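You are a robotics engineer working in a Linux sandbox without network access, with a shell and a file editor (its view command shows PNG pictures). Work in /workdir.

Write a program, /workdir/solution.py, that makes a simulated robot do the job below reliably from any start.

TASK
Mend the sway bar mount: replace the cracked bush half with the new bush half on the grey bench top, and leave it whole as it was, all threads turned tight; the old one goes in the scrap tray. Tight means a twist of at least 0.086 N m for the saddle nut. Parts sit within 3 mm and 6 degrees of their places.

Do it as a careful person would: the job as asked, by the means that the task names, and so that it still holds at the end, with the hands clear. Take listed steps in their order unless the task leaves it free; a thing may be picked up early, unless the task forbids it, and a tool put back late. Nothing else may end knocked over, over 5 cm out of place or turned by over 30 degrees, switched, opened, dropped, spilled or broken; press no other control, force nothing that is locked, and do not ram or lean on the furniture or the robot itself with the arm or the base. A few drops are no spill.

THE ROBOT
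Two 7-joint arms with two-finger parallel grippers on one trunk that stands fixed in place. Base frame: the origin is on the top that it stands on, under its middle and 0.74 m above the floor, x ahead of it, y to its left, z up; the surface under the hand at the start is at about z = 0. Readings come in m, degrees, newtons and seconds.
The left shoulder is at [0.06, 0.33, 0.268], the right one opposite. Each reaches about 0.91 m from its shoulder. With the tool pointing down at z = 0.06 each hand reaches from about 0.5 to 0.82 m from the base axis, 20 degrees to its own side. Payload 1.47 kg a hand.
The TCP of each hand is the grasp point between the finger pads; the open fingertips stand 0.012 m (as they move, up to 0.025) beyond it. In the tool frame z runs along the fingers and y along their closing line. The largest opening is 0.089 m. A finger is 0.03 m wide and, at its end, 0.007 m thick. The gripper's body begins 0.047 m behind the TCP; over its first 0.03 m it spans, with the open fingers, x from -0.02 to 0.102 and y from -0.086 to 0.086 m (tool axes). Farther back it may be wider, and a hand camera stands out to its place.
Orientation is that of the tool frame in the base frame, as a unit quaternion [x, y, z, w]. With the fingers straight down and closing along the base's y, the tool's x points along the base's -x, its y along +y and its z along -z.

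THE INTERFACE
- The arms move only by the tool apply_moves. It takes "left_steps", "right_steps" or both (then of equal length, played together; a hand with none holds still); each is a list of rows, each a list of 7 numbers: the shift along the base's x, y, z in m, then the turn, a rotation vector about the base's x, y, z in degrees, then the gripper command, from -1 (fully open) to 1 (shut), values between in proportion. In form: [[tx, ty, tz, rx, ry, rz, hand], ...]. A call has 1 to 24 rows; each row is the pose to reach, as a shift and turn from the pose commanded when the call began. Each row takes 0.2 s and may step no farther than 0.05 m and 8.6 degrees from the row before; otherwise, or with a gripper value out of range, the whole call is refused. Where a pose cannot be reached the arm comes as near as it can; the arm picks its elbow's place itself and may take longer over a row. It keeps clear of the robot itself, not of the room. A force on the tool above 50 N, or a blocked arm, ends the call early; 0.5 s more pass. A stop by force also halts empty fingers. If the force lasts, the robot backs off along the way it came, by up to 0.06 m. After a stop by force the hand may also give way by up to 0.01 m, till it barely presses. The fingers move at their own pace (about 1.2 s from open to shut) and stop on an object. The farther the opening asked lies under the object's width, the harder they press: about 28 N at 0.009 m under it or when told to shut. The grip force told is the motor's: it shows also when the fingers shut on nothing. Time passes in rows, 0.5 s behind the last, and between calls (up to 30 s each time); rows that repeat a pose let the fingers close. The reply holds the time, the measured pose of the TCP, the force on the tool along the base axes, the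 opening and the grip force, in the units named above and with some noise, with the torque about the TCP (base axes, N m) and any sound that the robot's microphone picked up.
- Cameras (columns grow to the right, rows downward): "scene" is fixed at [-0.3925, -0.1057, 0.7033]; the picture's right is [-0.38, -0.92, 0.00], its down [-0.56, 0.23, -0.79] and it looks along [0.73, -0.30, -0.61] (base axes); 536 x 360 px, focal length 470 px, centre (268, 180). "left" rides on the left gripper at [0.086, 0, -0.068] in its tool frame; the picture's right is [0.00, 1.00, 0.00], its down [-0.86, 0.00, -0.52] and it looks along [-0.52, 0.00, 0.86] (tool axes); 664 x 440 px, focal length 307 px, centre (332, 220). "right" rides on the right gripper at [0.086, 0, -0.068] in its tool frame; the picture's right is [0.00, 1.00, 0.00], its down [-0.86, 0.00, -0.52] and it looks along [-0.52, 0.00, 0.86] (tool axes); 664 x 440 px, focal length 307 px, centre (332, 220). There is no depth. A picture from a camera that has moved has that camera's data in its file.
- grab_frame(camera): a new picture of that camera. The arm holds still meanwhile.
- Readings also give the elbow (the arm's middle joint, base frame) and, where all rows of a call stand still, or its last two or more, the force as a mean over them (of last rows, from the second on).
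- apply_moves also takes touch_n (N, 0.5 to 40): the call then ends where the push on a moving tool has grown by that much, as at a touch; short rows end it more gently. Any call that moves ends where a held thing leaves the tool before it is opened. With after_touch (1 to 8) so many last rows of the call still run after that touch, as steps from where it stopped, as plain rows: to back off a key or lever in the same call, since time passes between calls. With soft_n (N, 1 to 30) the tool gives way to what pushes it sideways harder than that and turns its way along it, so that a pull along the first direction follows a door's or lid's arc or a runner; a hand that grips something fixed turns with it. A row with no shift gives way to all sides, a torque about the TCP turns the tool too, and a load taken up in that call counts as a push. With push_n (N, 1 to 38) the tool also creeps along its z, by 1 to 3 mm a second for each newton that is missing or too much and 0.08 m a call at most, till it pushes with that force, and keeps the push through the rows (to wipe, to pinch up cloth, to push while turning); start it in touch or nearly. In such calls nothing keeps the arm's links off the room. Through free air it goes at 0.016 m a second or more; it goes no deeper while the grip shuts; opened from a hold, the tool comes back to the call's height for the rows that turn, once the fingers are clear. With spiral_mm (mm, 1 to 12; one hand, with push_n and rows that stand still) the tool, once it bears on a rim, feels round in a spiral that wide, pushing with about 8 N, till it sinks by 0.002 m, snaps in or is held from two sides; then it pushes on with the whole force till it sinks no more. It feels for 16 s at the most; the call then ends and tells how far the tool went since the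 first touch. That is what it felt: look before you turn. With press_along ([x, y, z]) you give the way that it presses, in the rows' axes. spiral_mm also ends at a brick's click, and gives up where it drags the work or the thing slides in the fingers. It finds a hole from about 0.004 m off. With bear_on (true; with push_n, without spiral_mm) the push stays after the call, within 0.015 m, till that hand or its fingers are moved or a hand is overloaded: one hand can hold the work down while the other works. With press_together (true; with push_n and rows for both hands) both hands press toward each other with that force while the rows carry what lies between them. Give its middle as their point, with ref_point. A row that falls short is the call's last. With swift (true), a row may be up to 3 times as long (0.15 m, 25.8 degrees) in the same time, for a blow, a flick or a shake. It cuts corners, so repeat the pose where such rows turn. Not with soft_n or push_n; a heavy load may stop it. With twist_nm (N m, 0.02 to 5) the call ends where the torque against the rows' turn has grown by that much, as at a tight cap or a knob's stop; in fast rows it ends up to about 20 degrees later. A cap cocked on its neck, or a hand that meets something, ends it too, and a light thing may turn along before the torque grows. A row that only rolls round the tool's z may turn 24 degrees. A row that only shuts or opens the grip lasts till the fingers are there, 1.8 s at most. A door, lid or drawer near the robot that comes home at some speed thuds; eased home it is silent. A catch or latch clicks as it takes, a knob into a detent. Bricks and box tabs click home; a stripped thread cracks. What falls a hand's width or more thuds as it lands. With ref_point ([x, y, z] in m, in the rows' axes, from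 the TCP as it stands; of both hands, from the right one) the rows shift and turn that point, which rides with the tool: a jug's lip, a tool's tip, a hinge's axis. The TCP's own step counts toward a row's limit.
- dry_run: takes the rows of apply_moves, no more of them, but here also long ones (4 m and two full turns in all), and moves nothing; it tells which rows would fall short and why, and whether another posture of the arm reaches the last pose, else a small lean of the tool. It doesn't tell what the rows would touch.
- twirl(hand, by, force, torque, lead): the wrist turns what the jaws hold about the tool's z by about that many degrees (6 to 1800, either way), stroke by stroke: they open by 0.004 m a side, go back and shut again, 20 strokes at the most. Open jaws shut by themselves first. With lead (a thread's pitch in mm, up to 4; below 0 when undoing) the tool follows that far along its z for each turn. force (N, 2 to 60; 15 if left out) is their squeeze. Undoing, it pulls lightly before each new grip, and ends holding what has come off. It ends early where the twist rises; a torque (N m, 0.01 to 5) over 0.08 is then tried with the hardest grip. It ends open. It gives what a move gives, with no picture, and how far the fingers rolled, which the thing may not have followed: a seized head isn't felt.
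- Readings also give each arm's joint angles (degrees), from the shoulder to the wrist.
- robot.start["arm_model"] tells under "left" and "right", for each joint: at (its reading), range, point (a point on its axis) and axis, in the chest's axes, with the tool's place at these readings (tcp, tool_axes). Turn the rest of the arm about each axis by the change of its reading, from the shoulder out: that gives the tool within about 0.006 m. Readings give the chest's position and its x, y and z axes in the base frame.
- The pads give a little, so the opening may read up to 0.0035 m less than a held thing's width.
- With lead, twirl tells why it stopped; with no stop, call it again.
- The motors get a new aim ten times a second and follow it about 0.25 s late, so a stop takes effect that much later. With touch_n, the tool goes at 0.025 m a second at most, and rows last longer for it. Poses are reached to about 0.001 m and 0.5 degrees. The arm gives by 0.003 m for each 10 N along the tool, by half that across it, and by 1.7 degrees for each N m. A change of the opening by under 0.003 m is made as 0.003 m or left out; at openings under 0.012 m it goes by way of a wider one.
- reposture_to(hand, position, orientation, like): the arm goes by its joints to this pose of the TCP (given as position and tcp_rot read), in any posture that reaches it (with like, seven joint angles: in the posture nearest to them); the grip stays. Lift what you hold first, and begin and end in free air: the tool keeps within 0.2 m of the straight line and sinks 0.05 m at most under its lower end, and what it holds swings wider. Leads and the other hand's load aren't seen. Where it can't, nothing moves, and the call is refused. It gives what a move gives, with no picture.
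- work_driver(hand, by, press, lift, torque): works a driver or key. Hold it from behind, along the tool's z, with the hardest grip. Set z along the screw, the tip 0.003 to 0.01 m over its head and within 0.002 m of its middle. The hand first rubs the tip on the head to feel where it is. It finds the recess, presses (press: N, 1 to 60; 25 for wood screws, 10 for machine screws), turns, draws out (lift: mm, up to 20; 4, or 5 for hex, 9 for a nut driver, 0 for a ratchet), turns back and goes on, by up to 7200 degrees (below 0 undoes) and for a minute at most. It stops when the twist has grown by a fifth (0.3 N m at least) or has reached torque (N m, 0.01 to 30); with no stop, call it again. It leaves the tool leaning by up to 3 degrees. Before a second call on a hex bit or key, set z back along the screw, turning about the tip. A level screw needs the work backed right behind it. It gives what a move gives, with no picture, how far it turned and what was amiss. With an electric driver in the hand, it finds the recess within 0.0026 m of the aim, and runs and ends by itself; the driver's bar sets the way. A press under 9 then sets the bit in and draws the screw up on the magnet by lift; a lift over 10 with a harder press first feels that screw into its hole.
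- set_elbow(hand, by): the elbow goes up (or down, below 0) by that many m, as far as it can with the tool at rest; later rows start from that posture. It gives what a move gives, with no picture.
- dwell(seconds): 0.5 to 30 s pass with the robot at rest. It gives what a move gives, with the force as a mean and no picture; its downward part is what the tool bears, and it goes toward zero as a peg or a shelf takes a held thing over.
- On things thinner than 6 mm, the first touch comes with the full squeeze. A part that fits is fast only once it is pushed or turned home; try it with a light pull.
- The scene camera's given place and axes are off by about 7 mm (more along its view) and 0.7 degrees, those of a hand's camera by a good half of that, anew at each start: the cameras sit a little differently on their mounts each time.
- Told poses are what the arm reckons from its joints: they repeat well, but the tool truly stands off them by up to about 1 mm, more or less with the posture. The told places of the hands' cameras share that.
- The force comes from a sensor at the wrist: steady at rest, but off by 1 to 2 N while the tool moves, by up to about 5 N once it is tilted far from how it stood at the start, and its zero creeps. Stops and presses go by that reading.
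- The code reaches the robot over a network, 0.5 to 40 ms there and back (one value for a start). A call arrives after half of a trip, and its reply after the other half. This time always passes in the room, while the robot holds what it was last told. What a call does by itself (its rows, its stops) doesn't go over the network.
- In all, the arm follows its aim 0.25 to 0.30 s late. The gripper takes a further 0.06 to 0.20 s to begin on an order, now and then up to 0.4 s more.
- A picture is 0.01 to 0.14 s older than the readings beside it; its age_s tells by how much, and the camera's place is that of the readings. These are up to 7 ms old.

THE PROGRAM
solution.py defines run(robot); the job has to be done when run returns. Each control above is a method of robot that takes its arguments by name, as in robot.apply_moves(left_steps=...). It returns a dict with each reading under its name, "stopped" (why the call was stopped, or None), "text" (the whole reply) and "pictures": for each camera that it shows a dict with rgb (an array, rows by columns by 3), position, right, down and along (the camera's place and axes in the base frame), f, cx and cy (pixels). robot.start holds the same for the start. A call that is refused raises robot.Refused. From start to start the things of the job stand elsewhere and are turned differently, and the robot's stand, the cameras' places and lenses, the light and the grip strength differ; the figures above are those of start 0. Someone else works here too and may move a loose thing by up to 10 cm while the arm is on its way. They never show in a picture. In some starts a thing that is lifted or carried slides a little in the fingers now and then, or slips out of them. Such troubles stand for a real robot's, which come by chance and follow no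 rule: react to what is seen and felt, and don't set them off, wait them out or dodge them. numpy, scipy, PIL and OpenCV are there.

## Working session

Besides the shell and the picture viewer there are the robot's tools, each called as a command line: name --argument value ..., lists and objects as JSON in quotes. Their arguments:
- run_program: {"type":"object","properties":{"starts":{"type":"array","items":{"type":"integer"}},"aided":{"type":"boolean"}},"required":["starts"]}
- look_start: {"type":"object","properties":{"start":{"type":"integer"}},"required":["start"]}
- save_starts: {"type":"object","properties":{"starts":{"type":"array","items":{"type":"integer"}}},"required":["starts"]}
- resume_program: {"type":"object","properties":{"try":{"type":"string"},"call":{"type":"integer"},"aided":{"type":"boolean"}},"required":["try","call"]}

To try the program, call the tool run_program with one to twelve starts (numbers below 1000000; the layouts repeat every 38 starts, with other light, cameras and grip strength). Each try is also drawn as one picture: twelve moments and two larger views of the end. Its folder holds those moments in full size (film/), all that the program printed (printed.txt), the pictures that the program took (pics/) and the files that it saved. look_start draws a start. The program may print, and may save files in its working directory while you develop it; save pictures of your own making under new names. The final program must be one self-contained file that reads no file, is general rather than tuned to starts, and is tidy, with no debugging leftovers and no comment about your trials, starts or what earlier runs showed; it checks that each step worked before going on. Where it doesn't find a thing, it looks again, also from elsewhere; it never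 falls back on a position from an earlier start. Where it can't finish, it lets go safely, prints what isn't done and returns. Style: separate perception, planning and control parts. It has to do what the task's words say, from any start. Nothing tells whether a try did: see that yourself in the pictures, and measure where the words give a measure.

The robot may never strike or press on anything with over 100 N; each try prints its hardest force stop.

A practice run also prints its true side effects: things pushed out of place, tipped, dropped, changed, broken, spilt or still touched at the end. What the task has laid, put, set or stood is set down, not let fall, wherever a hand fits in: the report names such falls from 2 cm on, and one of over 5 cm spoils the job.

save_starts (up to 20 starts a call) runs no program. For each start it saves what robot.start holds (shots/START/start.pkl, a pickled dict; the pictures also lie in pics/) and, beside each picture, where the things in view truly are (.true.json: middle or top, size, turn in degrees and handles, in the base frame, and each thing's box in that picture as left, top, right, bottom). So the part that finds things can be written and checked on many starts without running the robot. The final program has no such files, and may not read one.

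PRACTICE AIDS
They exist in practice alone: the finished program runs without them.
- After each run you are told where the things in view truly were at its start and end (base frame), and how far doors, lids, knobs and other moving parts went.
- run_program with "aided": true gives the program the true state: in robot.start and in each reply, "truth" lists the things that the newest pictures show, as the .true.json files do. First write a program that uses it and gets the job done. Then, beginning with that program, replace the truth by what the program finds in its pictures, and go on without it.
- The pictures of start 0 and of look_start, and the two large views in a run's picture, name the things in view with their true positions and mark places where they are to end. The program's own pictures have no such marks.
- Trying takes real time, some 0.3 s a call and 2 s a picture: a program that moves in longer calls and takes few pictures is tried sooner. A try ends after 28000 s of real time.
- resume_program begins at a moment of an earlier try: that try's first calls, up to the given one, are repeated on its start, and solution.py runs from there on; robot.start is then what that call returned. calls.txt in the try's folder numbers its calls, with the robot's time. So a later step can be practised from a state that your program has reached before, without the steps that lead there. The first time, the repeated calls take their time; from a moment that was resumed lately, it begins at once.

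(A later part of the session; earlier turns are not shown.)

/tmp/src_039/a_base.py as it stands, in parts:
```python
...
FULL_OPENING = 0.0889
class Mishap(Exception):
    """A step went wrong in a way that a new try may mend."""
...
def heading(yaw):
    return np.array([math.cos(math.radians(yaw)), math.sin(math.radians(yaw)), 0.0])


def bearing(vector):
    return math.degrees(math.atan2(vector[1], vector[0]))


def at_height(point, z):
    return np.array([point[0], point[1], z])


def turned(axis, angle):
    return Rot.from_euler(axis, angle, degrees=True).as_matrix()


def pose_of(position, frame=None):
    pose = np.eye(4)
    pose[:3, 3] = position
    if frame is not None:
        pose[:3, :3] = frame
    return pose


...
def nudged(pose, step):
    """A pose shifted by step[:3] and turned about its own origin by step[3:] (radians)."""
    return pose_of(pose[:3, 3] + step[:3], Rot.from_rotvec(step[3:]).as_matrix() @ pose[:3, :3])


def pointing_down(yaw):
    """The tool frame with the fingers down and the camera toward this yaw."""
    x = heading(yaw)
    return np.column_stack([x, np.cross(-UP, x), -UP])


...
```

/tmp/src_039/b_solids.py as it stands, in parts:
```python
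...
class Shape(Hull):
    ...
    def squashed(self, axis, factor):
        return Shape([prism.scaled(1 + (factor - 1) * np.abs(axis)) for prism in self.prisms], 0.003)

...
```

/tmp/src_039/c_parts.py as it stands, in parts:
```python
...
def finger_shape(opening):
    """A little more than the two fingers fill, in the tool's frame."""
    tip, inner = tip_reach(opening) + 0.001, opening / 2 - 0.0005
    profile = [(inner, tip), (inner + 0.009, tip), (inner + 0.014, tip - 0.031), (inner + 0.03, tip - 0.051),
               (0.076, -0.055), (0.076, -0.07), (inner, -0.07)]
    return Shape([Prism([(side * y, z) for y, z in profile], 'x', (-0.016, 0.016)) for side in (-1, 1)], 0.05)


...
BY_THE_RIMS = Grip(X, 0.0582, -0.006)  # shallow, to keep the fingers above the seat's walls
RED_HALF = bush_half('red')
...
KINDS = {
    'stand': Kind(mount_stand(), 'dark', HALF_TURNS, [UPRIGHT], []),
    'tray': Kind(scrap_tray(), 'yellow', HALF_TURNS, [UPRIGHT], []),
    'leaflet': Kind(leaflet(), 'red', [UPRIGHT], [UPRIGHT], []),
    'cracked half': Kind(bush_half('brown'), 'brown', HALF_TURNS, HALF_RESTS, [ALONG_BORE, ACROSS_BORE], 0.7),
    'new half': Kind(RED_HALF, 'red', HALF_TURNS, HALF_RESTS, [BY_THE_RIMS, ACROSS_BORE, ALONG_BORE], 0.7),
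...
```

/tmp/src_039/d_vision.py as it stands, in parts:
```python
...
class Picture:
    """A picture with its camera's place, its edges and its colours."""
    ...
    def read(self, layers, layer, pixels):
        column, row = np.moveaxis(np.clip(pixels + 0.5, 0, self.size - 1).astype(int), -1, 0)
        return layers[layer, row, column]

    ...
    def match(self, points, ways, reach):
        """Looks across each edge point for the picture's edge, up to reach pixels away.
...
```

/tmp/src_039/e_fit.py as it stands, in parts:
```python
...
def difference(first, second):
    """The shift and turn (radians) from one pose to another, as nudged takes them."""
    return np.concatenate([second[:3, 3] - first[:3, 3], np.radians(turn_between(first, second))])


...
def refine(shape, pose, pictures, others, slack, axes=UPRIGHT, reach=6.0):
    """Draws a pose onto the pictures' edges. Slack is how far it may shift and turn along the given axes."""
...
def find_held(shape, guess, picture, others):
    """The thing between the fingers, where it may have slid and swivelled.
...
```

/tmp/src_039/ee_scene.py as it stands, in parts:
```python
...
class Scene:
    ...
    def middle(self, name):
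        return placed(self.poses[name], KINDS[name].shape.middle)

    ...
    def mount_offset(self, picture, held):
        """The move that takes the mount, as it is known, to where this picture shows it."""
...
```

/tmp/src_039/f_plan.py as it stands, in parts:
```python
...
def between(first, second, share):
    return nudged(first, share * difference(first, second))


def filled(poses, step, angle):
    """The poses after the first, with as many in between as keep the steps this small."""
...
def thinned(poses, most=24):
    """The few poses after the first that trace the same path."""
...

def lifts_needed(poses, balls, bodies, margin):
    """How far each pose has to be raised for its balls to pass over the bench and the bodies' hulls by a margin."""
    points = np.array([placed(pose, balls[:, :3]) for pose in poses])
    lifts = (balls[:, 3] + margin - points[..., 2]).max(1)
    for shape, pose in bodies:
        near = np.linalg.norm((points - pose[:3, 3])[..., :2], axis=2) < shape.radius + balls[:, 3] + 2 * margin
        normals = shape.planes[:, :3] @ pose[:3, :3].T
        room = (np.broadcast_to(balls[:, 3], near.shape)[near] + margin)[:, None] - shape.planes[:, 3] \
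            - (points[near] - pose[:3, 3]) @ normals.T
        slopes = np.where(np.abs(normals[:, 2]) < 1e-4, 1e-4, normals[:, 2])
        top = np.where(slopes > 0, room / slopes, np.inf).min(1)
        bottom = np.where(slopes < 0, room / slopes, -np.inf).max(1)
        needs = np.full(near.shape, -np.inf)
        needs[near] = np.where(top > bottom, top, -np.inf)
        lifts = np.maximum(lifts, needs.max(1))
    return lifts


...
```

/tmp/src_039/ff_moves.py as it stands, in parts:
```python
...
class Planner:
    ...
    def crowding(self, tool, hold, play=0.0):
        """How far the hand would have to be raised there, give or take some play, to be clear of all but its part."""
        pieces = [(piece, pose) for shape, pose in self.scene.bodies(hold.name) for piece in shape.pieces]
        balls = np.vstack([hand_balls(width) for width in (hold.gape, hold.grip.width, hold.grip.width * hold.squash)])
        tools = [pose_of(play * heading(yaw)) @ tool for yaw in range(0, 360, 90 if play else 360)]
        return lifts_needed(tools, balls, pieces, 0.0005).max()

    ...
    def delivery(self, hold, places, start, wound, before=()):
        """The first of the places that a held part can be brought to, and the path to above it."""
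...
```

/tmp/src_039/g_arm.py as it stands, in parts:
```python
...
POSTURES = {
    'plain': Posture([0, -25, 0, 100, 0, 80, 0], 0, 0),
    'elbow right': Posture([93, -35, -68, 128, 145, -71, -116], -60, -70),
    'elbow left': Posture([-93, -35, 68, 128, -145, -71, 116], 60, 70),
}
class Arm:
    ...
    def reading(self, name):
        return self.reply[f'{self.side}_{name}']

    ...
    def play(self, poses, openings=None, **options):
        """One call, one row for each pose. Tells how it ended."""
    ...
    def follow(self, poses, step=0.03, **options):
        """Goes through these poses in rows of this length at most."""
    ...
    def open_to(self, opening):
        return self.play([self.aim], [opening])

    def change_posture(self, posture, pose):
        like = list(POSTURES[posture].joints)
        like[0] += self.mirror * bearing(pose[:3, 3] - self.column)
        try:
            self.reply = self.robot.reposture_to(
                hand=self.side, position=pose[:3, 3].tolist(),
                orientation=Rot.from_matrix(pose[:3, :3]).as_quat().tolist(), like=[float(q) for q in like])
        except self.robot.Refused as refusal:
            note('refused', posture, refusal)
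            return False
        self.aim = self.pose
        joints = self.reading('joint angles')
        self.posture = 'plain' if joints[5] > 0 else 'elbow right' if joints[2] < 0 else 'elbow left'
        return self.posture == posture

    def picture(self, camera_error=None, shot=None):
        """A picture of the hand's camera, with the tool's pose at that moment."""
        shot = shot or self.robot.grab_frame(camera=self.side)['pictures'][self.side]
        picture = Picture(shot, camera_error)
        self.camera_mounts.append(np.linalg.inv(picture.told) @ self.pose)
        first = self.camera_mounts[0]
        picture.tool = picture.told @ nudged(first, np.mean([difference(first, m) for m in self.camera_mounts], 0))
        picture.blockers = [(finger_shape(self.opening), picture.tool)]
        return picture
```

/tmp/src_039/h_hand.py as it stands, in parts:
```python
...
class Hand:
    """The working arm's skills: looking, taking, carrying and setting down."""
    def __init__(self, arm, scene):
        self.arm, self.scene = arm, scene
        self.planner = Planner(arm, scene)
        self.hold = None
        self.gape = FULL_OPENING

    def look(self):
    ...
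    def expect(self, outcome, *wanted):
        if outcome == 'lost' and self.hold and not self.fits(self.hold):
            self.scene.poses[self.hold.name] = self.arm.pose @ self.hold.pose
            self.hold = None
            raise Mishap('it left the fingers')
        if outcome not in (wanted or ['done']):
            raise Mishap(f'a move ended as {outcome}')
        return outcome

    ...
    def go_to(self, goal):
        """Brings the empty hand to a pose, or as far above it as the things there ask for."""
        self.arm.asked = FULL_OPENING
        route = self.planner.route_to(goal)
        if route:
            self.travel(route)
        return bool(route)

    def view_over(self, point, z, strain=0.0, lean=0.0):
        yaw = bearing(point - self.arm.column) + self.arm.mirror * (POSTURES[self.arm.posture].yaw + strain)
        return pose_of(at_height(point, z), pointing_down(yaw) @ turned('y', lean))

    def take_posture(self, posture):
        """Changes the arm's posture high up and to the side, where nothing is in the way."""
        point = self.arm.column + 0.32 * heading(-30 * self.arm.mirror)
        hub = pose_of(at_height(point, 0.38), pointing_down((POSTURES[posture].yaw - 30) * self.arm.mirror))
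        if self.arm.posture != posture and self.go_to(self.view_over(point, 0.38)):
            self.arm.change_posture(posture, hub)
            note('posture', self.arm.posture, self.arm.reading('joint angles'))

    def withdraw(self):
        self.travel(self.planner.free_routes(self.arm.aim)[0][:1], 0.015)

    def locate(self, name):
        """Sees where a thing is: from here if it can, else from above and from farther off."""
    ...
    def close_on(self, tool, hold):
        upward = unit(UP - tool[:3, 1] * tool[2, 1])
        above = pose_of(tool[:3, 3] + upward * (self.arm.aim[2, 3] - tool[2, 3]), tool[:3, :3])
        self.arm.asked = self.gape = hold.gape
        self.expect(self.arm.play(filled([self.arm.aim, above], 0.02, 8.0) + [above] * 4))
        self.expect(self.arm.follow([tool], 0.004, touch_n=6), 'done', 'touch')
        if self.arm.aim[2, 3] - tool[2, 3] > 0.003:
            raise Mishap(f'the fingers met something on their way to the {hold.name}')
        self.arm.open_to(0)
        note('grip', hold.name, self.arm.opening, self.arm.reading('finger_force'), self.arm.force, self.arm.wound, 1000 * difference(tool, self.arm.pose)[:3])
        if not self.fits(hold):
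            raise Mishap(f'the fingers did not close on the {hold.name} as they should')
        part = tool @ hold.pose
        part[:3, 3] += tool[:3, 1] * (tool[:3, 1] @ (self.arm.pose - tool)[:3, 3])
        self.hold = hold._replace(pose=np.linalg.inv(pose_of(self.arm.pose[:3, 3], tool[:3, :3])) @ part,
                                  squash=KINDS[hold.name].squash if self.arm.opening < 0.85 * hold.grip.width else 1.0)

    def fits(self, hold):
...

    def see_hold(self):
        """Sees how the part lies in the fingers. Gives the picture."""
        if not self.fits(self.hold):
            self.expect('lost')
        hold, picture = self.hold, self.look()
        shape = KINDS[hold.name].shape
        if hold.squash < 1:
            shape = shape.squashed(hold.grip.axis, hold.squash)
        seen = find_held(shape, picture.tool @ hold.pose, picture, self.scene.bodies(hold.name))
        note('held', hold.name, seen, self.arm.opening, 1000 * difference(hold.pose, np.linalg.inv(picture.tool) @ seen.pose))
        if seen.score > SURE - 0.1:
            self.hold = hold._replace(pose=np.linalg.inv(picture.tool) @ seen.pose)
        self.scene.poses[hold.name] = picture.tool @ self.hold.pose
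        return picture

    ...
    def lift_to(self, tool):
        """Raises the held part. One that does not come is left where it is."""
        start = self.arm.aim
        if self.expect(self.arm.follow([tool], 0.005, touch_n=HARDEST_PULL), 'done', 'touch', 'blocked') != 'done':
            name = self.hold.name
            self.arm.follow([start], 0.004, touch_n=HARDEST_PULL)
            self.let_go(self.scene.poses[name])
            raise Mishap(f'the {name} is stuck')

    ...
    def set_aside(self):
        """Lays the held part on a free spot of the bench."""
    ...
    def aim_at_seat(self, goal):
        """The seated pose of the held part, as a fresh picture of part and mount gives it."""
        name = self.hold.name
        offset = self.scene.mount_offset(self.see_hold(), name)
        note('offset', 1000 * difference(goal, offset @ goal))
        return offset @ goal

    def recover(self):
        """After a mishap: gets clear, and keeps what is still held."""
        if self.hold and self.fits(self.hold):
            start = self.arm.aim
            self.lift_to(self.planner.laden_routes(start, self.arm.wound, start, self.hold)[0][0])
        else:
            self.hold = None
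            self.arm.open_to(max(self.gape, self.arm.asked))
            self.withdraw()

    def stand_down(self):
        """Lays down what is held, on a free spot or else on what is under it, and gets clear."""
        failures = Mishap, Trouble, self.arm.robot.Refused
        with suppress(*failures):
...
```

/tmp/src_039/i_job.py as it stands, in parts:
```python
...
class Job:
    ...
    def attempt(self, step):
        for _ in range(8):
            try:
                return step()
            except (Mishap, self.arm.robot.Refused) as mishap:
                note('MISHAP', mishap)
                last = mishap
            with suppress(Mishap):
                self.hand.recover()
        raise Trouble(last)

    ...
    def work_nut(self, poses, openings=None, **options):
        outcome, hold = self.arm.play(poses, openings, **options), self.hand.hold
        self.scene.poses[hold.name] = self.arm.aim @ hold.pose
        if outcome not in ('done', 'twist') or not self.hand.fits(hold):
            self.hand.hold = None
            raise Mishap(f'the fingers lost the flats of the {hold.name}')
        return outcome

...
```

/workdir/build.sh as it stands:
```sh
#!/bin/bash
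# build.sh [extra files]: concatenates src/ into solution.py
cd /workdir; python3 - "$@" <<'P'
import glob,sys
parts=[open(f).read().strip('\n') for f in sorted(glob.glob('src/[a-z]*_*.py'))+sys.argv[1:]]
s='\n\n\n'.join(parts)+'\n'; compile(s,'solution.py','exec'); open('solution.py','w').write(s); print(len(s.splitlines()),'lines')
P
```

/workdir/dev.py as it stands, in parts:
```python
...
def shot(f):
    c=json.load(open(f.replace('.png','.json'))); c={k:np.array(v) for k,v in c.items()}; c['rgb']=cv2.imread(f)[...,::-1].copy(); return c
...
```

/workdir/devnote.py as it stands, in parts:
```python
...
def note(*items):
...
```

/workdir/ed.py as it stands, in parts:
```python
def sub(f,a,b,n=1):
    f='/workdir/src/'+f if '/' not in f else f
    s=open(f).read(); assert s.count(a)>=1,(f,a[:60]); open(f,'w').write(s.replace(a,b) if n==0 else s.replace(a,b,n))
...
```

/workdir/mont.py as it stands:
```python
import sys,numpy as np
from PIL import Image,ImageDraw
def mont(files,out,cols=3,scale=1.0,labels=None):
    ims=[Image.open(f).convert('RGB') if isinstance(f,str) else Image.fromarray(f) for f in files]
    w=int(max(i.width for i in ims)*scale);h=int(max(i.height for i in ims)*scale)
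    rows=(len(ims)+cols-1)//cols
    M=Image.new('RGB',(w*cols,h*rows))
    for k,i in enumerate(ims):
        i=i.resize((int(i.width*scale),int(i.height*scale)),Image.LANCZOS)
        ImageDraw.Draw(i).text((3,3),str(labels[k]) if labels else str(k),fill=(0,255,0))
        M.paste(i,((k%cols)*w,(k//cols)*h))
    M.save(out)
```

```bash
cd /workdir && cat > heldset.py <<'E'
exec(open('/workdir/dev.py').read())
import re
def held_samples(name='new half',pattern='runs/03[4-9]_start*'):
    out=[]
    for d in sorted(glob.glob(pattern)):
        try: L=open(d+'/log.txt').read().split('\n')
        except: continue
        files=[f for f in sorted(glob.glob(d+'/pics/*_right.png'))][1:]
        if len(files)!=sum(l.startswith('pic') for l in L): continue
        sts=sorted(glob.glob(d+'/state*.pkl'),key=lambda f:int(re.findall(r'state(\d+)',f)[0]))
        st=pickle.load(open(sts[-1],'rb'))
        m=st['mounts']; 
        if not m: continue
        mount=nudged(m[0],np.mean([difference(m[0],x) for x in m],0))
        k=-1
        for l in L:
            if l.startswith('pic'): k+=1
            if l.startswith('held '+name):
                g=re.match(r'held .*?\[(.*?)\] y(\S+) t(\S+) .* s(\S+) (\S+) \[(.*)\]',l)
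                pos=np.array(g[1].split(),float)
                out.append(dict(run=d[5:],file=files[k],pos=pos,yaw=float(g[2]),tilt=float(g[3]),score=float(g[4]),opening=float(g[5]),diff=np.array(eval('['+g[6]+']')),err=st['err'],mount=mount,poses=st['poses']))
    return out
def load(s):
    p=Picture(shot(s['file']),s['err']); p.tool=p.told@s['mount']; p.blockers=[(finger_shape(s['opening']),p.tool)]; return p
E
cat > /tmp/t.py <<'E'
exec(open('/workdir/heldset.py').read())
for s in held_samples():
    if not .039<s['opening']<.043: continue
    p=load(s); ax=p.tool[:3,:3]
    if p.tool[2,2]>-.99: continue
    g=pose_of(s['pos'],turned('z',s['yaw']))
    rel=np.linalg.inv(p.tool)@g
    res=[]
    for sq in (0.7,s['opening']/.0582,(s['opening']+.001)/.0582):
        sh=RED_HALF.squashed(X,sq)
        f=refine(sh,g,[p],[],np.array([.01,.001,.01,.03,.2,.03]),ax,4.)
        f=refine(sh,f.pose,[p],[],np.array([.01,.001,.01,.03,.2,.03]),ax,3.)
        r=np.linalg.inv(p.tool)@f.pose
        res.append('%5.1f %5.1f r%4.1f e%.2f'%(1000*r[0,3],1000*r[2,3],math.degrees(r[0,2]),f.edges))
    print(s['run'],s['file'][-13:-10],s['opening'],(1000*rel[:3,3]).round(1),' | '.join(res))
E
python3 /tmp/t.py
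```

```text
Traceback (most recent call last):
  File "/tmp/t.py", line 2, in <module>
    for s in held_samples():
             ~~~~~~~~~~~~^^
  File "<string>", line 11, in held_samples
IndexError: list index out of range
```

```bash
cd /workdir && sed -i "s/        st=pickle.load(open(sts\[-1\],'rb'))/        if not sts: continue\n        st=pickle.load(open(sts[-1],'rb'))/" heldset.py && python3 /tmp/t.py
```

```text
035_start0 218 0.04 [-0.5  0.1 14.3]  -0.8  14.7 r-0.4 e0.83 |  -0.1  13.9 r-0.7 e0.80 |  -1.1  15.0 r-0.2 e0.82
035_start0 223 0.04 [-0.6  0.  14.4]  -0.7  14.5 r-0.5 e0.85 |   0.1  13.6 r-0.8 e0.82 |  -1.0  14.9 r-0.4 e0.84
035_start10 215 0.0408 [-0.3 -0.3 14.7]  -0.3  14.6 r-0.4 e0.86 |  -0.4  14.7 r-0.3 e0.86 |  -1.2  15.8 r 0.3 e0.85
035_start10 220 0.0408 [-0.1 -0.3 14.7]   0.1  14.3 r-0.1 e0.89 |   0.1  14.4 r-0.1 e0.89 |  -0.9  15.6 r 0.4 e0.87
035_start10 223 0.0408 [-0.1 -0.3 14.6]   0.1  14.0 r-0.5 e0.90 |   0.1  14.1 r-0.5 e0.90 |  -0.9  15.5 r 0.1 e0.87
035_start10 226 0.0408 [-0.1 -0.3 14.5]   0.1  14.1 r-0.6 e0.88 |   0.1  14.2 r-0.5 e0.88 |  -1.0  15.5 r 0.1 e0.88
035_start3 221 0.041 [ 0.7 -0.1 14.6]   0.6  14.9 r 0.3 e0.90 |   0.3  15.2 r 0.4 e0.92 |  -0.8  16.7 r 1.0 e0.87
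035_start3 225 0.041 [ 0.8 -0.1 14.6]   0.8  14.6 r 0.2 e0.87 |   0.5  15.0 r 0.4 e0.88 |  -0.6  16.3 r 0.9 e0.85
035_start3 227 0.041 [ 0.9 -0.2 14.6]   0.9  14.6 r 0.3 e0.88 |   0.5  15.0 r 0.4 e0.90 |  -0.6  16.3 r 0.9 e0.84
035_start3 229 0.041 [ 0.8 -0.1 14.6]   0.9  14.6 r 0.2 e0.89 |   0.5  15.0 r 0.4 e0.91 |  -0.6  16.3 r 0.9 e0.88
037_start15 209 0.04 [-1.7 -0.1 15. ]  -2.1  15.5 r-0.1 e0.87 |  -1.3  14.5 r-0.6 e0.87 |  -2.6  16.0 r 0.3 e0.86
037_start15 213 0.04 [-1.8 -0.2 14.9]  -1.8  15.0 r-0.5 e0.85 |  -1.0  14.1 r-0.9 e0.86 |  -2.2  15.3 r-0.3 e0.84
037_start15 216 0.04 [-1.8 -0.1 15. ]  -1.8  14.9 r-0.7 e0.85 |  -1.1  14.1 r-0.9 e0.86 |  -2.1  15.2 r-0.5 e0.85
037_start15 219 0.04 [-1.8 -0.2 15. ]  -1.7  15.0 r-0.4 e0.83 |  -1.0  14.1 r-0.7 e0.84 |  -2.0  15.7 r 0.7 e0.82
037_start20 408 0.0415 [ 0.9 -0.1 14.6]   1.4  13.9 r-0.5 e0.85 |   0.6  14.9 r-0.0 e0.89 |  -0.3  16.1 r 0.4 e0.87
037_start20 433 0.0415 [ 0.7 -0.1 15.1]   1.3  14.1 r-0.5 e0.85 |   0.5  15.2 r-0.2 e0.87 |  -0.4  16.4 r 0.4 e0.87
037_start20 463 0.0412 [ 0.8 -0.  16. ]   0.9  15.9 r-0.7 e0.87 |   0.3  16.6 r-0.4 e0.89 |  -0.6  17.9 r 0.1 e0.87
037_start20 490 0.0415 [ 0.2 -0.1 15.1]   0.7  14.3 r-0.9 e0.84 |  -0.1  15.3 r-0.5 e0.87 |  -1.0  16.6 r 0.4 e0.85
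037_start20 517 0.0415 [ 0.5 -0.1 14.5]   1.1  13.5 r-0.8 e0.86 |   0.2  14.7 r-0.2 e0.89 |  -0.6  15.8 r 0.4 e0.85
037_start29 211 0.0416 [-0.1 -0.1 14.9]   0.6  13.7 r-1.0 e0.80 |  -0.5  15.1 r-0.4 e0.83 |  -1.7  16.7 r 0.6 e0.81
037_start29 215 0.0416 [-0.  -0.  14.9]   0.7  13.4 r-1.3 e0.82 |  -0.0  14.4 r-0.7 e0.84 |  -1.1  15.9 r 0.2 e0.83
037_start29 218 0.0416 [-0.  -0.  14.8]   0.7  13.3 r-1.4 e0.81 |  -0.1  14.5 r-0.7 e0.85 |  -1.1  15.9 r 0.3 e0.85
039_start12 267 0.042 [ 0.8 -0.2 17.9]   0.9  17.8 r-2.1 e0.80 |  -0.6  19.8 r-1.7 e0.85 |  -1.7  21.1 r-1.3 e0.86
039_start12 272 0.042 [ 1.  -0.2 17.8]   1.1  17.6 r-2.2 e0.82 |  -0.5  19.8 r-1.5 e0.89 |  -1.6  21.2 r-0.9 e0.89
039_start13 208 0.0413 [ 0.6  0.  14.6]   1.0  14.0 r-0.2 e0.79 |   0.3  14.8 r 0.1 e0.82 |  -0.9  16.3 r 0.8 e0.83
039_start13 212 0.0413 [ 0.6  0.  14.6]   1.3  13.4 r-0.8 e0.87 |   0.8  14.1 r-0.2 e0.87 |  -0.2  15.6 r 0.4 e0.86
039_start27 260 0.0408 [ 0.1 -0.2 15.1]   0.5  14.4 r-0.5 e0.85 |   0.5  14.5 r-0.5 e0.85 |  -0.6  15.9 r-0.1 e0.88
039_start27 264 0.0408 [ 0.3 -0.2 15. ]   0.9  14.0 r-0.6 e0.89 |   0.8  14.1 r-0.6 e0.90 |  -0.2  15.4 r-0.2 e0.89
039_start35 243 0.0403 [-0.1 -0.1 14.7]  -0.4  15.2 r-0.1 e0.86 |   0.2  14.3 r-1.0 e0.86 |  -0.9  16.0 r 0.5 e0.88
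039_start35 247 0.0403 [ 0.2 -0.2 14.8]   0.1  14.9 r 0.2 e0.89 |   0.6  14.3 r-0.1 e0.87 |  -0.5  15.6 r 0.6 e0.88
039_start36 212 0.0416 [ 0.9 -0.1 14.7]   1.5  13.8 r-0.7 e0.82 |   0.6  14.9 r-0.4 e0.86 |  -0.5  16.2 r 0.1 e0.86
039_start36 217 0.0416 [ 1.1 -0.1 14.6]   1.7  13.9 r-0.4 e0.82 |   1.0  14.6 r-0.4 e0.88 |  -0.1  16.0 r 0.1 e0.84
039_start36 220 0.0416 [ 1.2 -0.1 14.6]   1.8  13.7 r-0.4 e0.83 |   1.0  14.5 r-0.5 e0.86 |  -0.1  16.0 r 0.1 e0.84
```

```bash
cd /workdir && for d in runs/03[3-9]_start*; do [ -f $d/log.txt ] && grep -v "^pic\|^no:" $d/log.txt | grep -A4 "^!! lost" | grep -v "^!! lost\|^MISHAP it left\|^--" | cut -c1-110 | sed "s|^|$(basename $d) |"; done; grep -l "slip\|slid" runs/039_start*/* 2>/dev/null | head; ls runs/039_start13
```

```text
033_start0 held new half [ 0.2148 -0.2538  0.0527] y-45.2 t2.0 e0.66 c0.95 n169 s0.76 0.0549 0.0 [2.0, -0.0, 12.3, 2.9, 2
033_start0 MISHAP the new half left the fingers
033_start0 new half [ 0.2138 -0.2568  0.0527] y-45.2 t1.9 e0.67 c0.97 n147 s0.77
033_start0 grip new half 0.044 28.5 [-1.3, -0.4, 0.9] -10.632 [0.1223, 0.0737, 0.5771]
033_start0 grip new half 0.0557 1.4 [-0.02, 0.18, 0.53] -49.7696 [-0.2763, 0.2335, 0.1499]
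033_start0 held new half [ 0.2125 -0.2548  0.1026] y135.4 t0.5 e0.85 c0.97 n148 s0.89 0.0557 1.4 [0.0, 0.1, -0.0, -1.5, 5
033_start0 stand [ 0.2123 -0.2548  0.    ] y-44.8 t0.1 e0.62 c0.99 n390 s0.75
033_start0 offset [-0.2, 0.2, 0.0, 0.2, -0.1, 1.1]
037_start20 bar [0.3034 0.088  0.0329] y-114.0 t1.8 e0.37 c0.86 n192 s0.53
037_start20 found bar [0.3034 0.0828 0.0225] y66.2 t0.0 e0.79 c1.00 n398 s0.86
037_start20 bar [0.3035 0.0817 0.0225] y-113.9 t1.2 e0.77 c1.00 n187 s0.85
039_start13 bar [ 0.2615 -0.4602  0.0415] y-78.9 t4.9 e0.14 c0.61 n206 s0.30
039_start13 found bar [ 0.261  -0.4554  0.0226] y88.9 t0.0 e0.79 c0.99 n403 s0.86
039_start13 bar [ 0.261  -0.4552  0.0226] y-91.0 t0.3 e0.78 c1.00 n189 s0.86
039_start13 bar [ 0.2443 -0.2865  0.0928] y-45.8 t1.8 e0.21 c0.11 n203 s0.17
039_start13 found bar [ 0.2893 -0.3934  0.0228] y77.9 t0.0 e0.84 c1.00 n185 s0.89
039_start13 bar [ 0.2896 -0.3913  0.0227] y-101.8 t1.5 e0.76 c1.00 n187 s0.84
039_start20 upper half [0.181  0.1285 0.0217] y169.2 t179.8 e0.17 c0.47 n178 s0.27
039_start20 found upper half [ 1.958e-01  1.247e-01 -1.000e-04] y-15.0 t180.0 e0.80 c0.99 n372 s0.86
039_start20 upper half [ 0.1958  0.1244 -0.0002] y164.8 t180.0 e0.82 c0.99 n176 s0.88
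039_start35 first nut [0.2831 0.1378 0.0188] y108.1 t0.2 e0.19 c0.19 n134 s0.19
039_start35 found first nut [ 0.276   0.1116 -0.    ] y-5.3 t0.0 e0.69 c0.69 n264 s0.69
039_start35 first nut [ 0.276   0.1117 -0.    ] y111.3 t0.0 e0.74 c0.74 n128 s0.74
039_start36 bar [ 0.2211 -0.2567  0.0638] y-44.9 t1.4 e0.35 c0.69 n198 s0.46
039_start36 found bar [ 0.2133 -0.2538  0.0479] y-45.0 t20.1 e0.70 c0.93 n424 s0.78
039_start36 bar [ 0.213  -0.2534  0.0478] y-45.0 t29.6 e0.66 c0.96 n213 s0.76
runs/039_start12/solution.py
runs/039_start13/solution.py
runs/039_start20/solution.py
runs/039_start27/solution.py
runs/039_start35/solution.py
runs/039_start36/solution.py
calls.txt
film
film.png
log.txt
pics
printed.txt
solution.py
state0.pkl
state1.pkl
state10.pkl
state11.pkl
state12.pkl
state13.pkl
state14.pkl
state15.pkl
state2.pkl
state3.pkl
state4.pkl
state5.pkl
state6.pkl
state7.pkl
state8.pkl
state9.pkl
```

```bash
cd /workdir && cat > /tmp/e.py <<'E'
import sys; sys.path.insert(0,'/workdir')
from ed import *
# measured squash, slide test
sub('h_hand.py','''        self.hold = None
        self.gape = FULL_OPENING
''','''        self.hold = self.first_hold = None
        self.missing = None
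        self.gape = FULL_OPENING
''')
sub('h_hand.py','''            self.scene.poses[self.hold.name] = self.arm.pose @ self.hold.pose
            self.hold = None
            raise Mishap('it left the fingers')''','''            self.scene.poses[self.hold.name] = self.arm.pose @ self.hold.pose
            self.missing, self.hold = self.hold.name, None
            raise Mishap(f'the {self.missing} left the fingers')''')
sub('h_hand.py','''        self.hold = hold._replace(pose=np.linalg.inv(pose_of(self.arm.pose[:3, 3], tool[:3, :3])) @ part,
                                  squash=KINDS[hold.name].squash if self.arm.opening < 0.85 * hold.grip.width else 1.0)
''','''        self.hold = self.first_hold = hold._replace(
            pose=np.linalg.inv(pose_of(self.arm.pose[:3, 3], tool[:3, :3])) @ part,
            squash=KINDS[hold.name].squash if self.arm.opening < 0.85 * hold.grip.width else 1.0)
''')
sub('h_hand.py','''    def see_hold(self):''','''    def held_shape(self):
        shape, grip = KINDS[self.hold.name].shape, self.hold.grip
        if self.hold.squash == 1:
            return shape
        return shape.squashed(grip.axis, min(self.arm.opening / grip.width, self.hold.squash + 0.03))

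    def has_slid(self, picture):
        """Whether the part shows deeper or shallower in the fingers than it was gripped."""
        slack = np.array([0.01, 0.001, 0.01, 0.03, 0.2, 0.03])
        seen = refine(self.held_shape(), picture.tool @ self.hold.pose, [picture], [], slack, picture.tool[:3, :3], 4.0)
        slide = (np.linalg.inv(picture.tool) @ seen.pose - self.first_hold.pose)[2, 3]
        note('slide', 1000 * slide)
        return abs(slide) > 0.0016

    def see_hold(self):''')
sub('h_hand.py','''        shape = KINDS[hold.name].shape
        if hold.squash < 1:
            shape = shape.squashed(hold.grip.axis, hold.squash)
        seen = find_held(shape, picture''','''        seen = find_held(self.held_shape(), picture''')
sub('h_hand.py','''        name = self.hold.name
        offset = self.scene.mount_offset(self.see_hold(), name)
''','''        name, picture = self.hold.name, self.see_hold()
        if self.hold.grip is BY_THE_RIMS and self.has_slid(picture):
            self.set_aside()
            raise Mishap(f'the {name} has slid in the fingers')
        offset = self.scene.mount_offset(picture, name)
''')
sub('h_hand.py','''        """The seated pose of the held part, as a fresh picture of part and mount gives it."""''',
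'''        """The seated pose of the held part, as a fresh picture of part and mount gives it.

        A half that has slid in its shallow grip cannot be aimed well enough, and is laid down for a new grip.
        """''')
sub('h_hand.py','''            self.arm.open_to(max(self.gape, self.arm.asked))
            self.withdraw()
''','''            self.arm.open_to(max(self.gape, self.arm.asked))
            self.withdraw()
            name, self.missing = self.missing, None
            if name:
                self.locate(name)
''')
sub('h_hand.py','''        """After a mishap: gets clear, and keeps what is still held."""''','''        """After a mishap: gets clear, keeps what is still held, and looks for what has fallen."""''')
sub('h_hand.py','''        point = self.arm.column + 0.32 * heading(-30 * self.arm.mirror)
        hub = pose_of(at_height(point, 0.38), pointing_down((POSTURES[posture].yaw - 30) * self.arm.mirror))
        if self.arm.posture != posture and self.go_to(self.view_over(point, 0.38)):
            self.arm.change_posture(posture, hub)
            note('posture', self.arm.posture, self.arm.reading('joint angles'))
''','''        point = at_height(self.arm.column + 0.32 * heading(-30 * self.arm.mirror), 0.38)
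        if self.arm.posture != posture and self.go_to(self.view_over(point, 0.38)):
            for stage in (posture, 'plain', posture):
                if self.arm.posture != posture:
                    self.arm.change_posture(stage, point)
                    note('posture', stage, self.arm.posture, self.arm.reading('joint angles'))
''')
between('g_arm.py','    def change_posture','    def picture','''    def change_posture(self, posture, point):
        """Goes to a point in a posture, with the hand at its easiest yaw, if there is a way."""
        azimuth = bearing(point - self.column)
        like = np.add(POSTURES[posture].joints, [self.mirror * azimuth, 0, 0, 0, 0, 0, 0])
        frame = Rot.from_matrix(pointing_down(azimuth + self.mirror * POSTURES[posture].yaw))
        with suppress(self.robot.Refused):
            self.reply = self.robot.reposture_to(hand=self.side, position=point.tolist(),
                                                 orientation=frame.as_quat().tolist(), like=like.tolist())
            self.aim = self.pose
            joints = self.reading('joint angles')
            self.posture = 'plain' if joints[5] > 0 else 'elbow right' if joints[1] * joints[2] > 0 else 'elbow left'

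''')
sub('i_job.py','''            with suppress(Mishap):
                self.hand.recover()''','''            with suppress(Mishap, self.arm.robot.Refused):
                self.hand.recover()''')
sub('i_job.py','for _ in range(8):\n            try:','for _ in range(10):\n            try:')
sub('i_job.py','''            self.hand.hold = None
            raise Mishap(f'the fingers lost''','''            self.hand.missing, self.hand.hold = hold.name, None
            raise Mishap(f'the fingers lost''')
# bench clearance: fingers may bear on the bench
sub('f_plan.py','def lifts_needed(poses, balls, bodies, margin):','def lifts_needed(poses, balls, bodies, margin, floor=0.0):')
sub('f_plan.py','to pass over the bench and the bodies','to pass over the floor and the bodies')
sub('f_plan.py','(balls[:, 3] + margin - points[..., 2]).max(1)','(floor + balls[:, 3] + margin - points[..., 2]).max(1)')
sub('ff_moves.py','lifts_needed(tools, balls, pieces, 0.0005).max()','lifts_needed(tools, balls, pieces, 0.0005, -play).max()')
E
python3 /tmp/e.py && ./build.sh devnote.py && grep -n "grip upper half" -B8 runs/039_start20/log.txt | tail -12 | cut -c1-200; tail -8 runs/039_start20/calls.txt | cut -c1-300
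```

```text
2072 lines
61-pic t=276.5 real=313
62-upper half [ 0.17   -0.0302  0.0486] y89.9 t179.9 e0.83 c1.00 n146 s0.88
63:grip upper half 0.058 27.6 [0.0, -0.3, 0.7] -70.0081 [0.3081, -0.0475, 0.0249]
64-!! lost stopped in row 16 (right hand): the held thing left the tool; the commanded pose is now the measured one []
65-MISHAP it left the fingers
66-pic t=315.2 real=367
67-upper half [0.181  0.1285 0.0217] y169.2 t179.8 e0.17 c0.47 n178 s0.27
68-pic t=316.6 real=369
69-found upper half [ 1.958e-01  1.247e-01 -1.000e-04] y-15.0 t180.0 e0.80 c0.99 n372 s0.86
70-pic t=321.1 real=376
71-upper half [ 0.1958  0.1244 -0.0002] y164.8 t180.0 e0.82 c0.99 n176 s0.88
72:grip upper half 0.0418 23.3 [-0.3, -0.4, 2.6] 1.4225 [3.1, -1.8, -3.6]
137 321.1 s apply_moves
138 321.1 s grab_frame
139 322.8 s apply_moves
140 325.8 s apply_moves
141 327.7 s apply_moves
142 334.6 s apply_moves
143 335.9 s apply_moves
144 337.3 s apply_moves
```

```bash
cd /workdir && cat truthio.py; python3 - <<'E'
import json,glob
print(json.dumps(json.load(open(sorted(glob.glob('shots/0/pics/*right.true.json'))[0])))[:1500])
E
```

```text
import json,glob,pickle,numpy as np
def things(s):
    out=[]
    for f in sorted(glob.glob(f'shots/{s}/pics/*.true.json')):
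        for t in json.load(open(f))['things']:
            c=t.get('centre',t.get('top'))
            if not any(o['name']==t['name'] and o.get('centre',o.get('top'))==c for o in out): out.append(t)
    return out
def start(s): return pickle.load(open(f'shots/{s}/start.pkl','rb'))
{"time_s": 0.0, "things": [{"name": "bush half", "centre": [0.204, -0.476, 0.014], "size": [0.065, 0.044, 0.029], "yaw": 85.0, "tilt": 0, "foot_top_z": [0.0, 0.029]}, {"name": "bar stub", "centre": [0.212, -0.255, 0.048], "size": [0.053, 0.124, 0.046], "yaw": -45.0, "tilt": 3, "foot_top_z": [0.024, 0.073], "box": [644, 0, 664, 20]}, {"name": "bush half", "centre": [0.212, -0.255, 0.063], "size": [0.065, 0.044, 0.029], "yaw": -45.0, "tilt": 180, "foot_top_z": [0.049, 0.078]}, {"name": "saddle clamp", "centre": [0.212, -0.255, 0.066], "size": [0.164, 0.032, 0.034], "yaw": -45.0, "tilt": 0, "foot_top_z": [0.049, 0.083], "box": [553, 0, 614, 36]}, {"name": "saddle nut", "centre": [0.165, -0.208, 0.061], "size": [0.021, 0.02, 0.013], "yaw": -45.0, "tilt": 0, "foot_top_z": [0.054, 0.067]}, {"name": "saddle nut", "centre": [0.259, -0.301, 0.061], "size": [0.021, 0.02, 0.013], "yaw": -45.0, "tilt": 0, "foot_top_z": [0.054, 0.067], "box": [569, 0, 604, 21]}, {"name": "cracked bush half", "centre": [0.212, -0.255, 0.034], "size": [0.065, 0.044, 0.029], "yaw": -45.0, "tilt": 0, "foot_top_z": [0.02, 0.049]}, {"name": "tray", "top": [0.422, -0.352, 0.004], "size": [0.144, 0.114], "yaw": 152.0}, {"name": "leaflet", "centre": [0.404, -0.029, 0.133], "size": [0.42, 0.193, 0.265], "yaw": -42.0, "tilt": 0, "foot_top_z": [0.0, 0.265], "box": [529, 116, 664, 342]}, {"name": "scrap tray", "centre": [0.422, -0.352, 0.015], "size": [0.15, 0.12, 0.03], "yaw": 152.0, "tilt": 0, "foot_top_z": [0.0, 0.
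```

```bash
cd /workdir && cat > devdrop.py <<'E'
import os as _os, pickle as _pk
_rng=np.random.default_rng(int.from_bytes(_os.urandom(4),'little')); _DROPS=[]
DROP_P,DROP_MAX=0.4,6
_carry=Hand.carry
def _truth(hand,name):
    word={'first nut':'saddle nut','second nut':'saddle nut','clamp':'saddle clamp','bar':'bar stub','cracked half':'cracked bush half'}.get(name,'bush half')
    t=hand._shot.get('truth') or []
    t=t.get('things',t) if isinstance(t,dict) else t
    return [(o['centre'],o['yaw'],o['tilt']) for o in t if o['name']==word]
def _dropping(self,places_for):
    name=self.hold.name
    if len(_DROPS)>=DROP_MAX or _DROPS.count(name)>=2 or _rng.random()>DROP_P: return _carry(self,places_for)
    plan=self.planner.delivery(self.hold,places_for(self.hold),self.arm.aim,self.arm.wound)
    if not plan: return None
    place,route=plan
    self.lift_to(route[0])
    rows=filled([self.arm.aim]+thinned([self.arm.aim]+route),0.02,8.0)
    k=int(_rng.integers(0,len(rows)+1)); _DROPS.append(name)
    if k>3: self.expect(self.arm.follow(rows[:k-3],0.02))
    rows=(rows[max(k-3,0):k+1]+[rows[min(k,len(rows)-1)]]*2)
    n=min(k,3)//2
    self.arm.play(rows+rows[-1:]*4,[0]*n+[self.gape]*(len(rows)-n+4))
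    self.arm.open_to(0)
    self.scene.poses[name]=self.arm.pose@self.hold.pose
    note('DROP',name,self.scene.middle(name))
    self.hold=None; self.missing=name
    self.arm.open_to(FULL_OPENING); self.withdraw()
    pics=[]; c=self.scene.middle(name)
    for z,strain in ((0.2,0),(0.2,70),(0.2,-70)):
        if self.go_to(self.view_over(c,z,strain)):
            self._shot=self.arm.robot.grab_frame(camera='right'); s=self._shot['pictures']['right']
            pics.append((s,self.arm.picture(self.scene.camera_error,s).tool))
    tr=_truth(self,name); note('TRUTH',tr)
    _pk.dump(dict(name=name,pics=pics,poses=self.scene.poses,seats=self.scene.seats,err=self.scene.camera_error,truth=tr),open(f'drop{len(_DROPS)}.pkl','wb'))
    raise Mishap(f'the {name} was dropped')
Hand.carry=_dropping
E
./build.sh devnote.py devdrop.py
```

```text
2110 lines
```

run_program --starts '[1,2,4,5]' --aided true

```text
start 1: the program ran to its end; ended at 391 s after 199 calls; force stops 0; side effects: none; picture: runs/040_start1/film.png
truly, at the start (base frame, m): bush half middle [0.262, -0.457, 0.014], turned -160.0 degrees; bar stub middle [0.212, -0.255, 0.048], turned -45.0 degrees; bush half middle [0.212, -0.255, 0.063], turned -45.0 degrees; saddle clamp middle [0.212, -0.255, 0.066], turned -45.0 degrees; saddle nut middle [0.165, -0.208, 0.061], turned -45.0 degrees; cracked bush half middle [0.212, -0.255, 0.034], turned -45.0 degrees; tray top [0.513, -0.337, 0.004], turned -54.0 degrees; leaflet middle [0.29, -0.056, 0.133], turned -44.0 degrees; scrap tray middle [0.513, -0.337, 0.015], turned -54.0 degrees
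truly, at the end (base frame, m): bush half middle [0.262, -0.457, 0.014], turned -160.0 degrees; bar stub middle [0.212, -0.255, 0.048], turned -45.0 degrees; bush half middle [0.212, -0.255, 0.063], turned -45.0 degrees; saddle clamp middle [0.212, -0.254, 0.066], turned -45.0 degrees; saddle nut middle [0.313, -0.378, 0.007], turned -80.0 degrees; saddle nut middle [0.308, -0.337, 0.007], turned -98.0 degrees; cracked bush half middle [0.212, -0.255, 0.034], turned -45.0 degrees; tray top [0.513, -0.337, 0.004], turned -54.0 degrees; leaflet middle [0.29, -0.056, 0.133], turned -44.0 degrees; scrap tray middle [0.513, -0.337, 0.015], turned -54.0 degrees
MISHAP the first nut was dropped
MISHAP the second nut was dropped
MISHAP the fingers met something on their way to the second nut
MISHAP the fingers did not close on the second nut as they should
MISHAP the fingers met something on their way to the second nut
MISHAP the fingers met something on their way to the second nut
Stopped: the second nut is out of reach. Not done: take the second nut off; take the clamp off; take the upper half off; take the bar off; lay the cracked half in the tray; fit the new half; fit the bar; fit the upper half; fit the clamp; tighten the first nut; tighten the second nut; check the mount.

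start 2: the program ran to its end; ended at 291 s after 121 calls; force stops 0; side effects: none; picture: runs/040_start2/film.png
truly, at the start (base frame, m): bush half middle [0.241, -0.507, 0.014], turned -102.0 degrees; bar stub middle [0.212, -0.255, 0.048], turned -45.0 degrees; bush half middle [0.212, -0.255, 0.063], turned -45.0 degrees; saddle clamp middle [0.212, -0.255, 0.066], turned -45.0 degrees; saddle nut middle [0.165, -0.208, 0.061], turned -45.0 degrees; saddle nut middle [0.259, -0.301, 0.061], turned -45.0 degrees; cracked bush half middle [0.212, -0.255, 0.034], turned -45.0 degrees; tray top [0.4, -0.399, 0.004], turned 12.0 degrees; leaflet middle [0.311, -0.036, 0.133], turned -43.0 degrees; scrap tray middle [0.4, -0.399, 0.015], turned 12.0 degrees
truly, at the end (base frame, m): bush half middle [0.241, -0.507, 0.014], turned -102.0 degrees; bar stub middle [0.212, -0.255, 0.048], turned -45.0 degrees; bush half middle [0.212, -0.255, 0.063], turned -45.0 degrees; saddle clamp middle [0.212, -0.254, 0.066], turned -45.0 degrees; saddle nut middle [0.27, -0.419, 0.007], turned -140.0 degrees; saddle nut middle [0.201, -0.422, 0.009], turned 17.0 degrees; cracked bush half middle [0.212, -0.255, 0.034], turned -45.0 degrees; tray top [0.401, -0.399, 0.004], turned 12.0 degrees; scrap tray middle [0.401, -0.399, 0.015], turned 12.0 degrees; leaflet middle [0.311, -0.036, 0.133], turned -43.0 degrees
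MISHAP the second nut was dropped
Stopped: the second nut is out of reach. Not done: take the second nut off; take the clamp off; take the upper half off; take the bar off; lay the cracked half in the tray; fit the new half; fit the bar; fit the upper half; fit the clamp; tighten the first nut; tighten the second nut; check the mount.

start 4: the program ran to its end; ended at 454 s after 209 calls; force stops 0; side effects: none; picture: runs/040_start4/film.png
truly, at the start (base frame, m): bush half middle [0.224, -0.444, 0.014], turned -36.0 degrees; bar stub middle [0.212, -0.255, 0.048], turned -45.0 degrees; bush half middle [0.212, -0.255, 0.063], turned -45.0 degrees; saddle clamp middle [0.212, -0.255, 0.066], turned -45.0 degrees; saddle nut middle [0.165, -0.208, 0.061], turned -45.0 degrees; saddle nut middle [0.259, -0.301, 0.061], turned -45.0 degrees; cracked bush half middle [0.212, -0.255, 0.034], turned -45.0 degrees; tray top [0.487, -0.406, 0.004], turned -32.0 degrees; leaflet middle [0.35, -0.024, 0.133], turned -38.0 degrees; scrap tray middle [0.487, -0.406, 0.015], turned -32.0 degrees
truly, at the end (base frame, m): bush half middle [0.224, -0.444, 0.014], turned -36.0 degrees; bar stub middle [0.212, -0.255, 0.048], turned -45.0 degrees; bush half middle [0.212, -0.255, 0.063], turned -45.0 degrees; saddle clamp middle [0.212, -0.254, 0.066], turned -45.0 degrees; saddle nut middle [0.212, -0.146, 0.007], turned -61.0 degrees; saddle nut middle [0.364, -0.245, 0.009], turned -116.0 degrees; cracked bush half middle [0.212, -0.255, 0.034], turned -45.0 degrees; tray top [0.487, -0.406, 0.004], turned -32.0 degrees; leaflet middle [0.35, -0.024, 0.133], turned -38.0 degrees; scrap tray middle [0.487, -0.406, 0.015], turned -32.0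 degrees
MISHAP the first nut was dropped
MISHAP the fingers lost the flats of the first nut
MISHAP the second nut was dropped
Stopped: the second nut is out of reach. Not done: take the second nut off; take the clamp off; take the upper half off; take the bar off; lay the cracked half in the tray; fit the new half; fit the bar; fit the upper half; fit the clamp; tighten the first nut; tighten the second nut; check the mount.

start 5: the program ran to its end; ended at 481 s after 281 calls; force stops 0; side effects: none; picture: runs/040_start5/film.png
truly, at the start (base frame, m): bush half middle [0.222, -0.468, 0.014], turned -131.0 degrees; bar stub middle [0.212, -0.255, 0.048], turned -45.0 degrees; bush half middle [0.212, -0.255, 0.063], turned -45.0 degrees; saddle clamp middle [0.212, -0.255, 0.066], turned -45.0 degrees; saddle nut middle [0.165, -0.208, 0.061], turned -45.0 degrees; saddle nut middle [0.259, -0.301, 0.061], turned -45.0 degrees; cracked bush half middle [0.212, -0.255, 0.034], turned -45.0 degrees; tray top [0.445, -0.399, 0.004], turned -8.0 degrees; leaflet middle [0.268, -0.018, 0.133], turned -47.0 degrees; scrap tray middle [0.445, -0.399, 0.015], turned -8.0 degrees
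truly, at the end (base frame, m): bush half middle [0.228, -0.474, 0.014], turned -146.0 degrees; bar stub middle [0.212, -0.255, 0.048], turned -45.0 degrees; bush half middle [0.212, -0.254, 0.063], turned -45.0 degrees; saddle clamp middle [0.344, -0.4, 0.016], turned -88.0 degrees; saddle nut middle [0.28, -0.402, 0.007], turned -134.0 degrees; saddle nut middle [0.334, -0.338, 0.007], turned -116.0 degrees; cracked bush half middle [0.212, -0.255, 0.034], turned -45.0 degrees; tray top [0.445, -0.399, 0.004], turned -8.0 degrees; scrap tray middle [0.445, -0.399, 0.015], turned -8.0 degrees; leaflet middle [0.268, -0.018, 0.133], turned -47.0 degrees
MISHAP the clamp was dropped
MISHAP the clamp is never where it was
MISHAP the clamp is never where it was
MISHAP the clamp was dropped
Stopped: the clamp is nowhere to be seen. Not done: take the clamp off; take the upper half off; take the bar off; lay the cracked half in the tray; fit the new half; fit the bar; fit the upper half; fit the clamp; tighten the first nut; tighten the second nut; check the mount.
```

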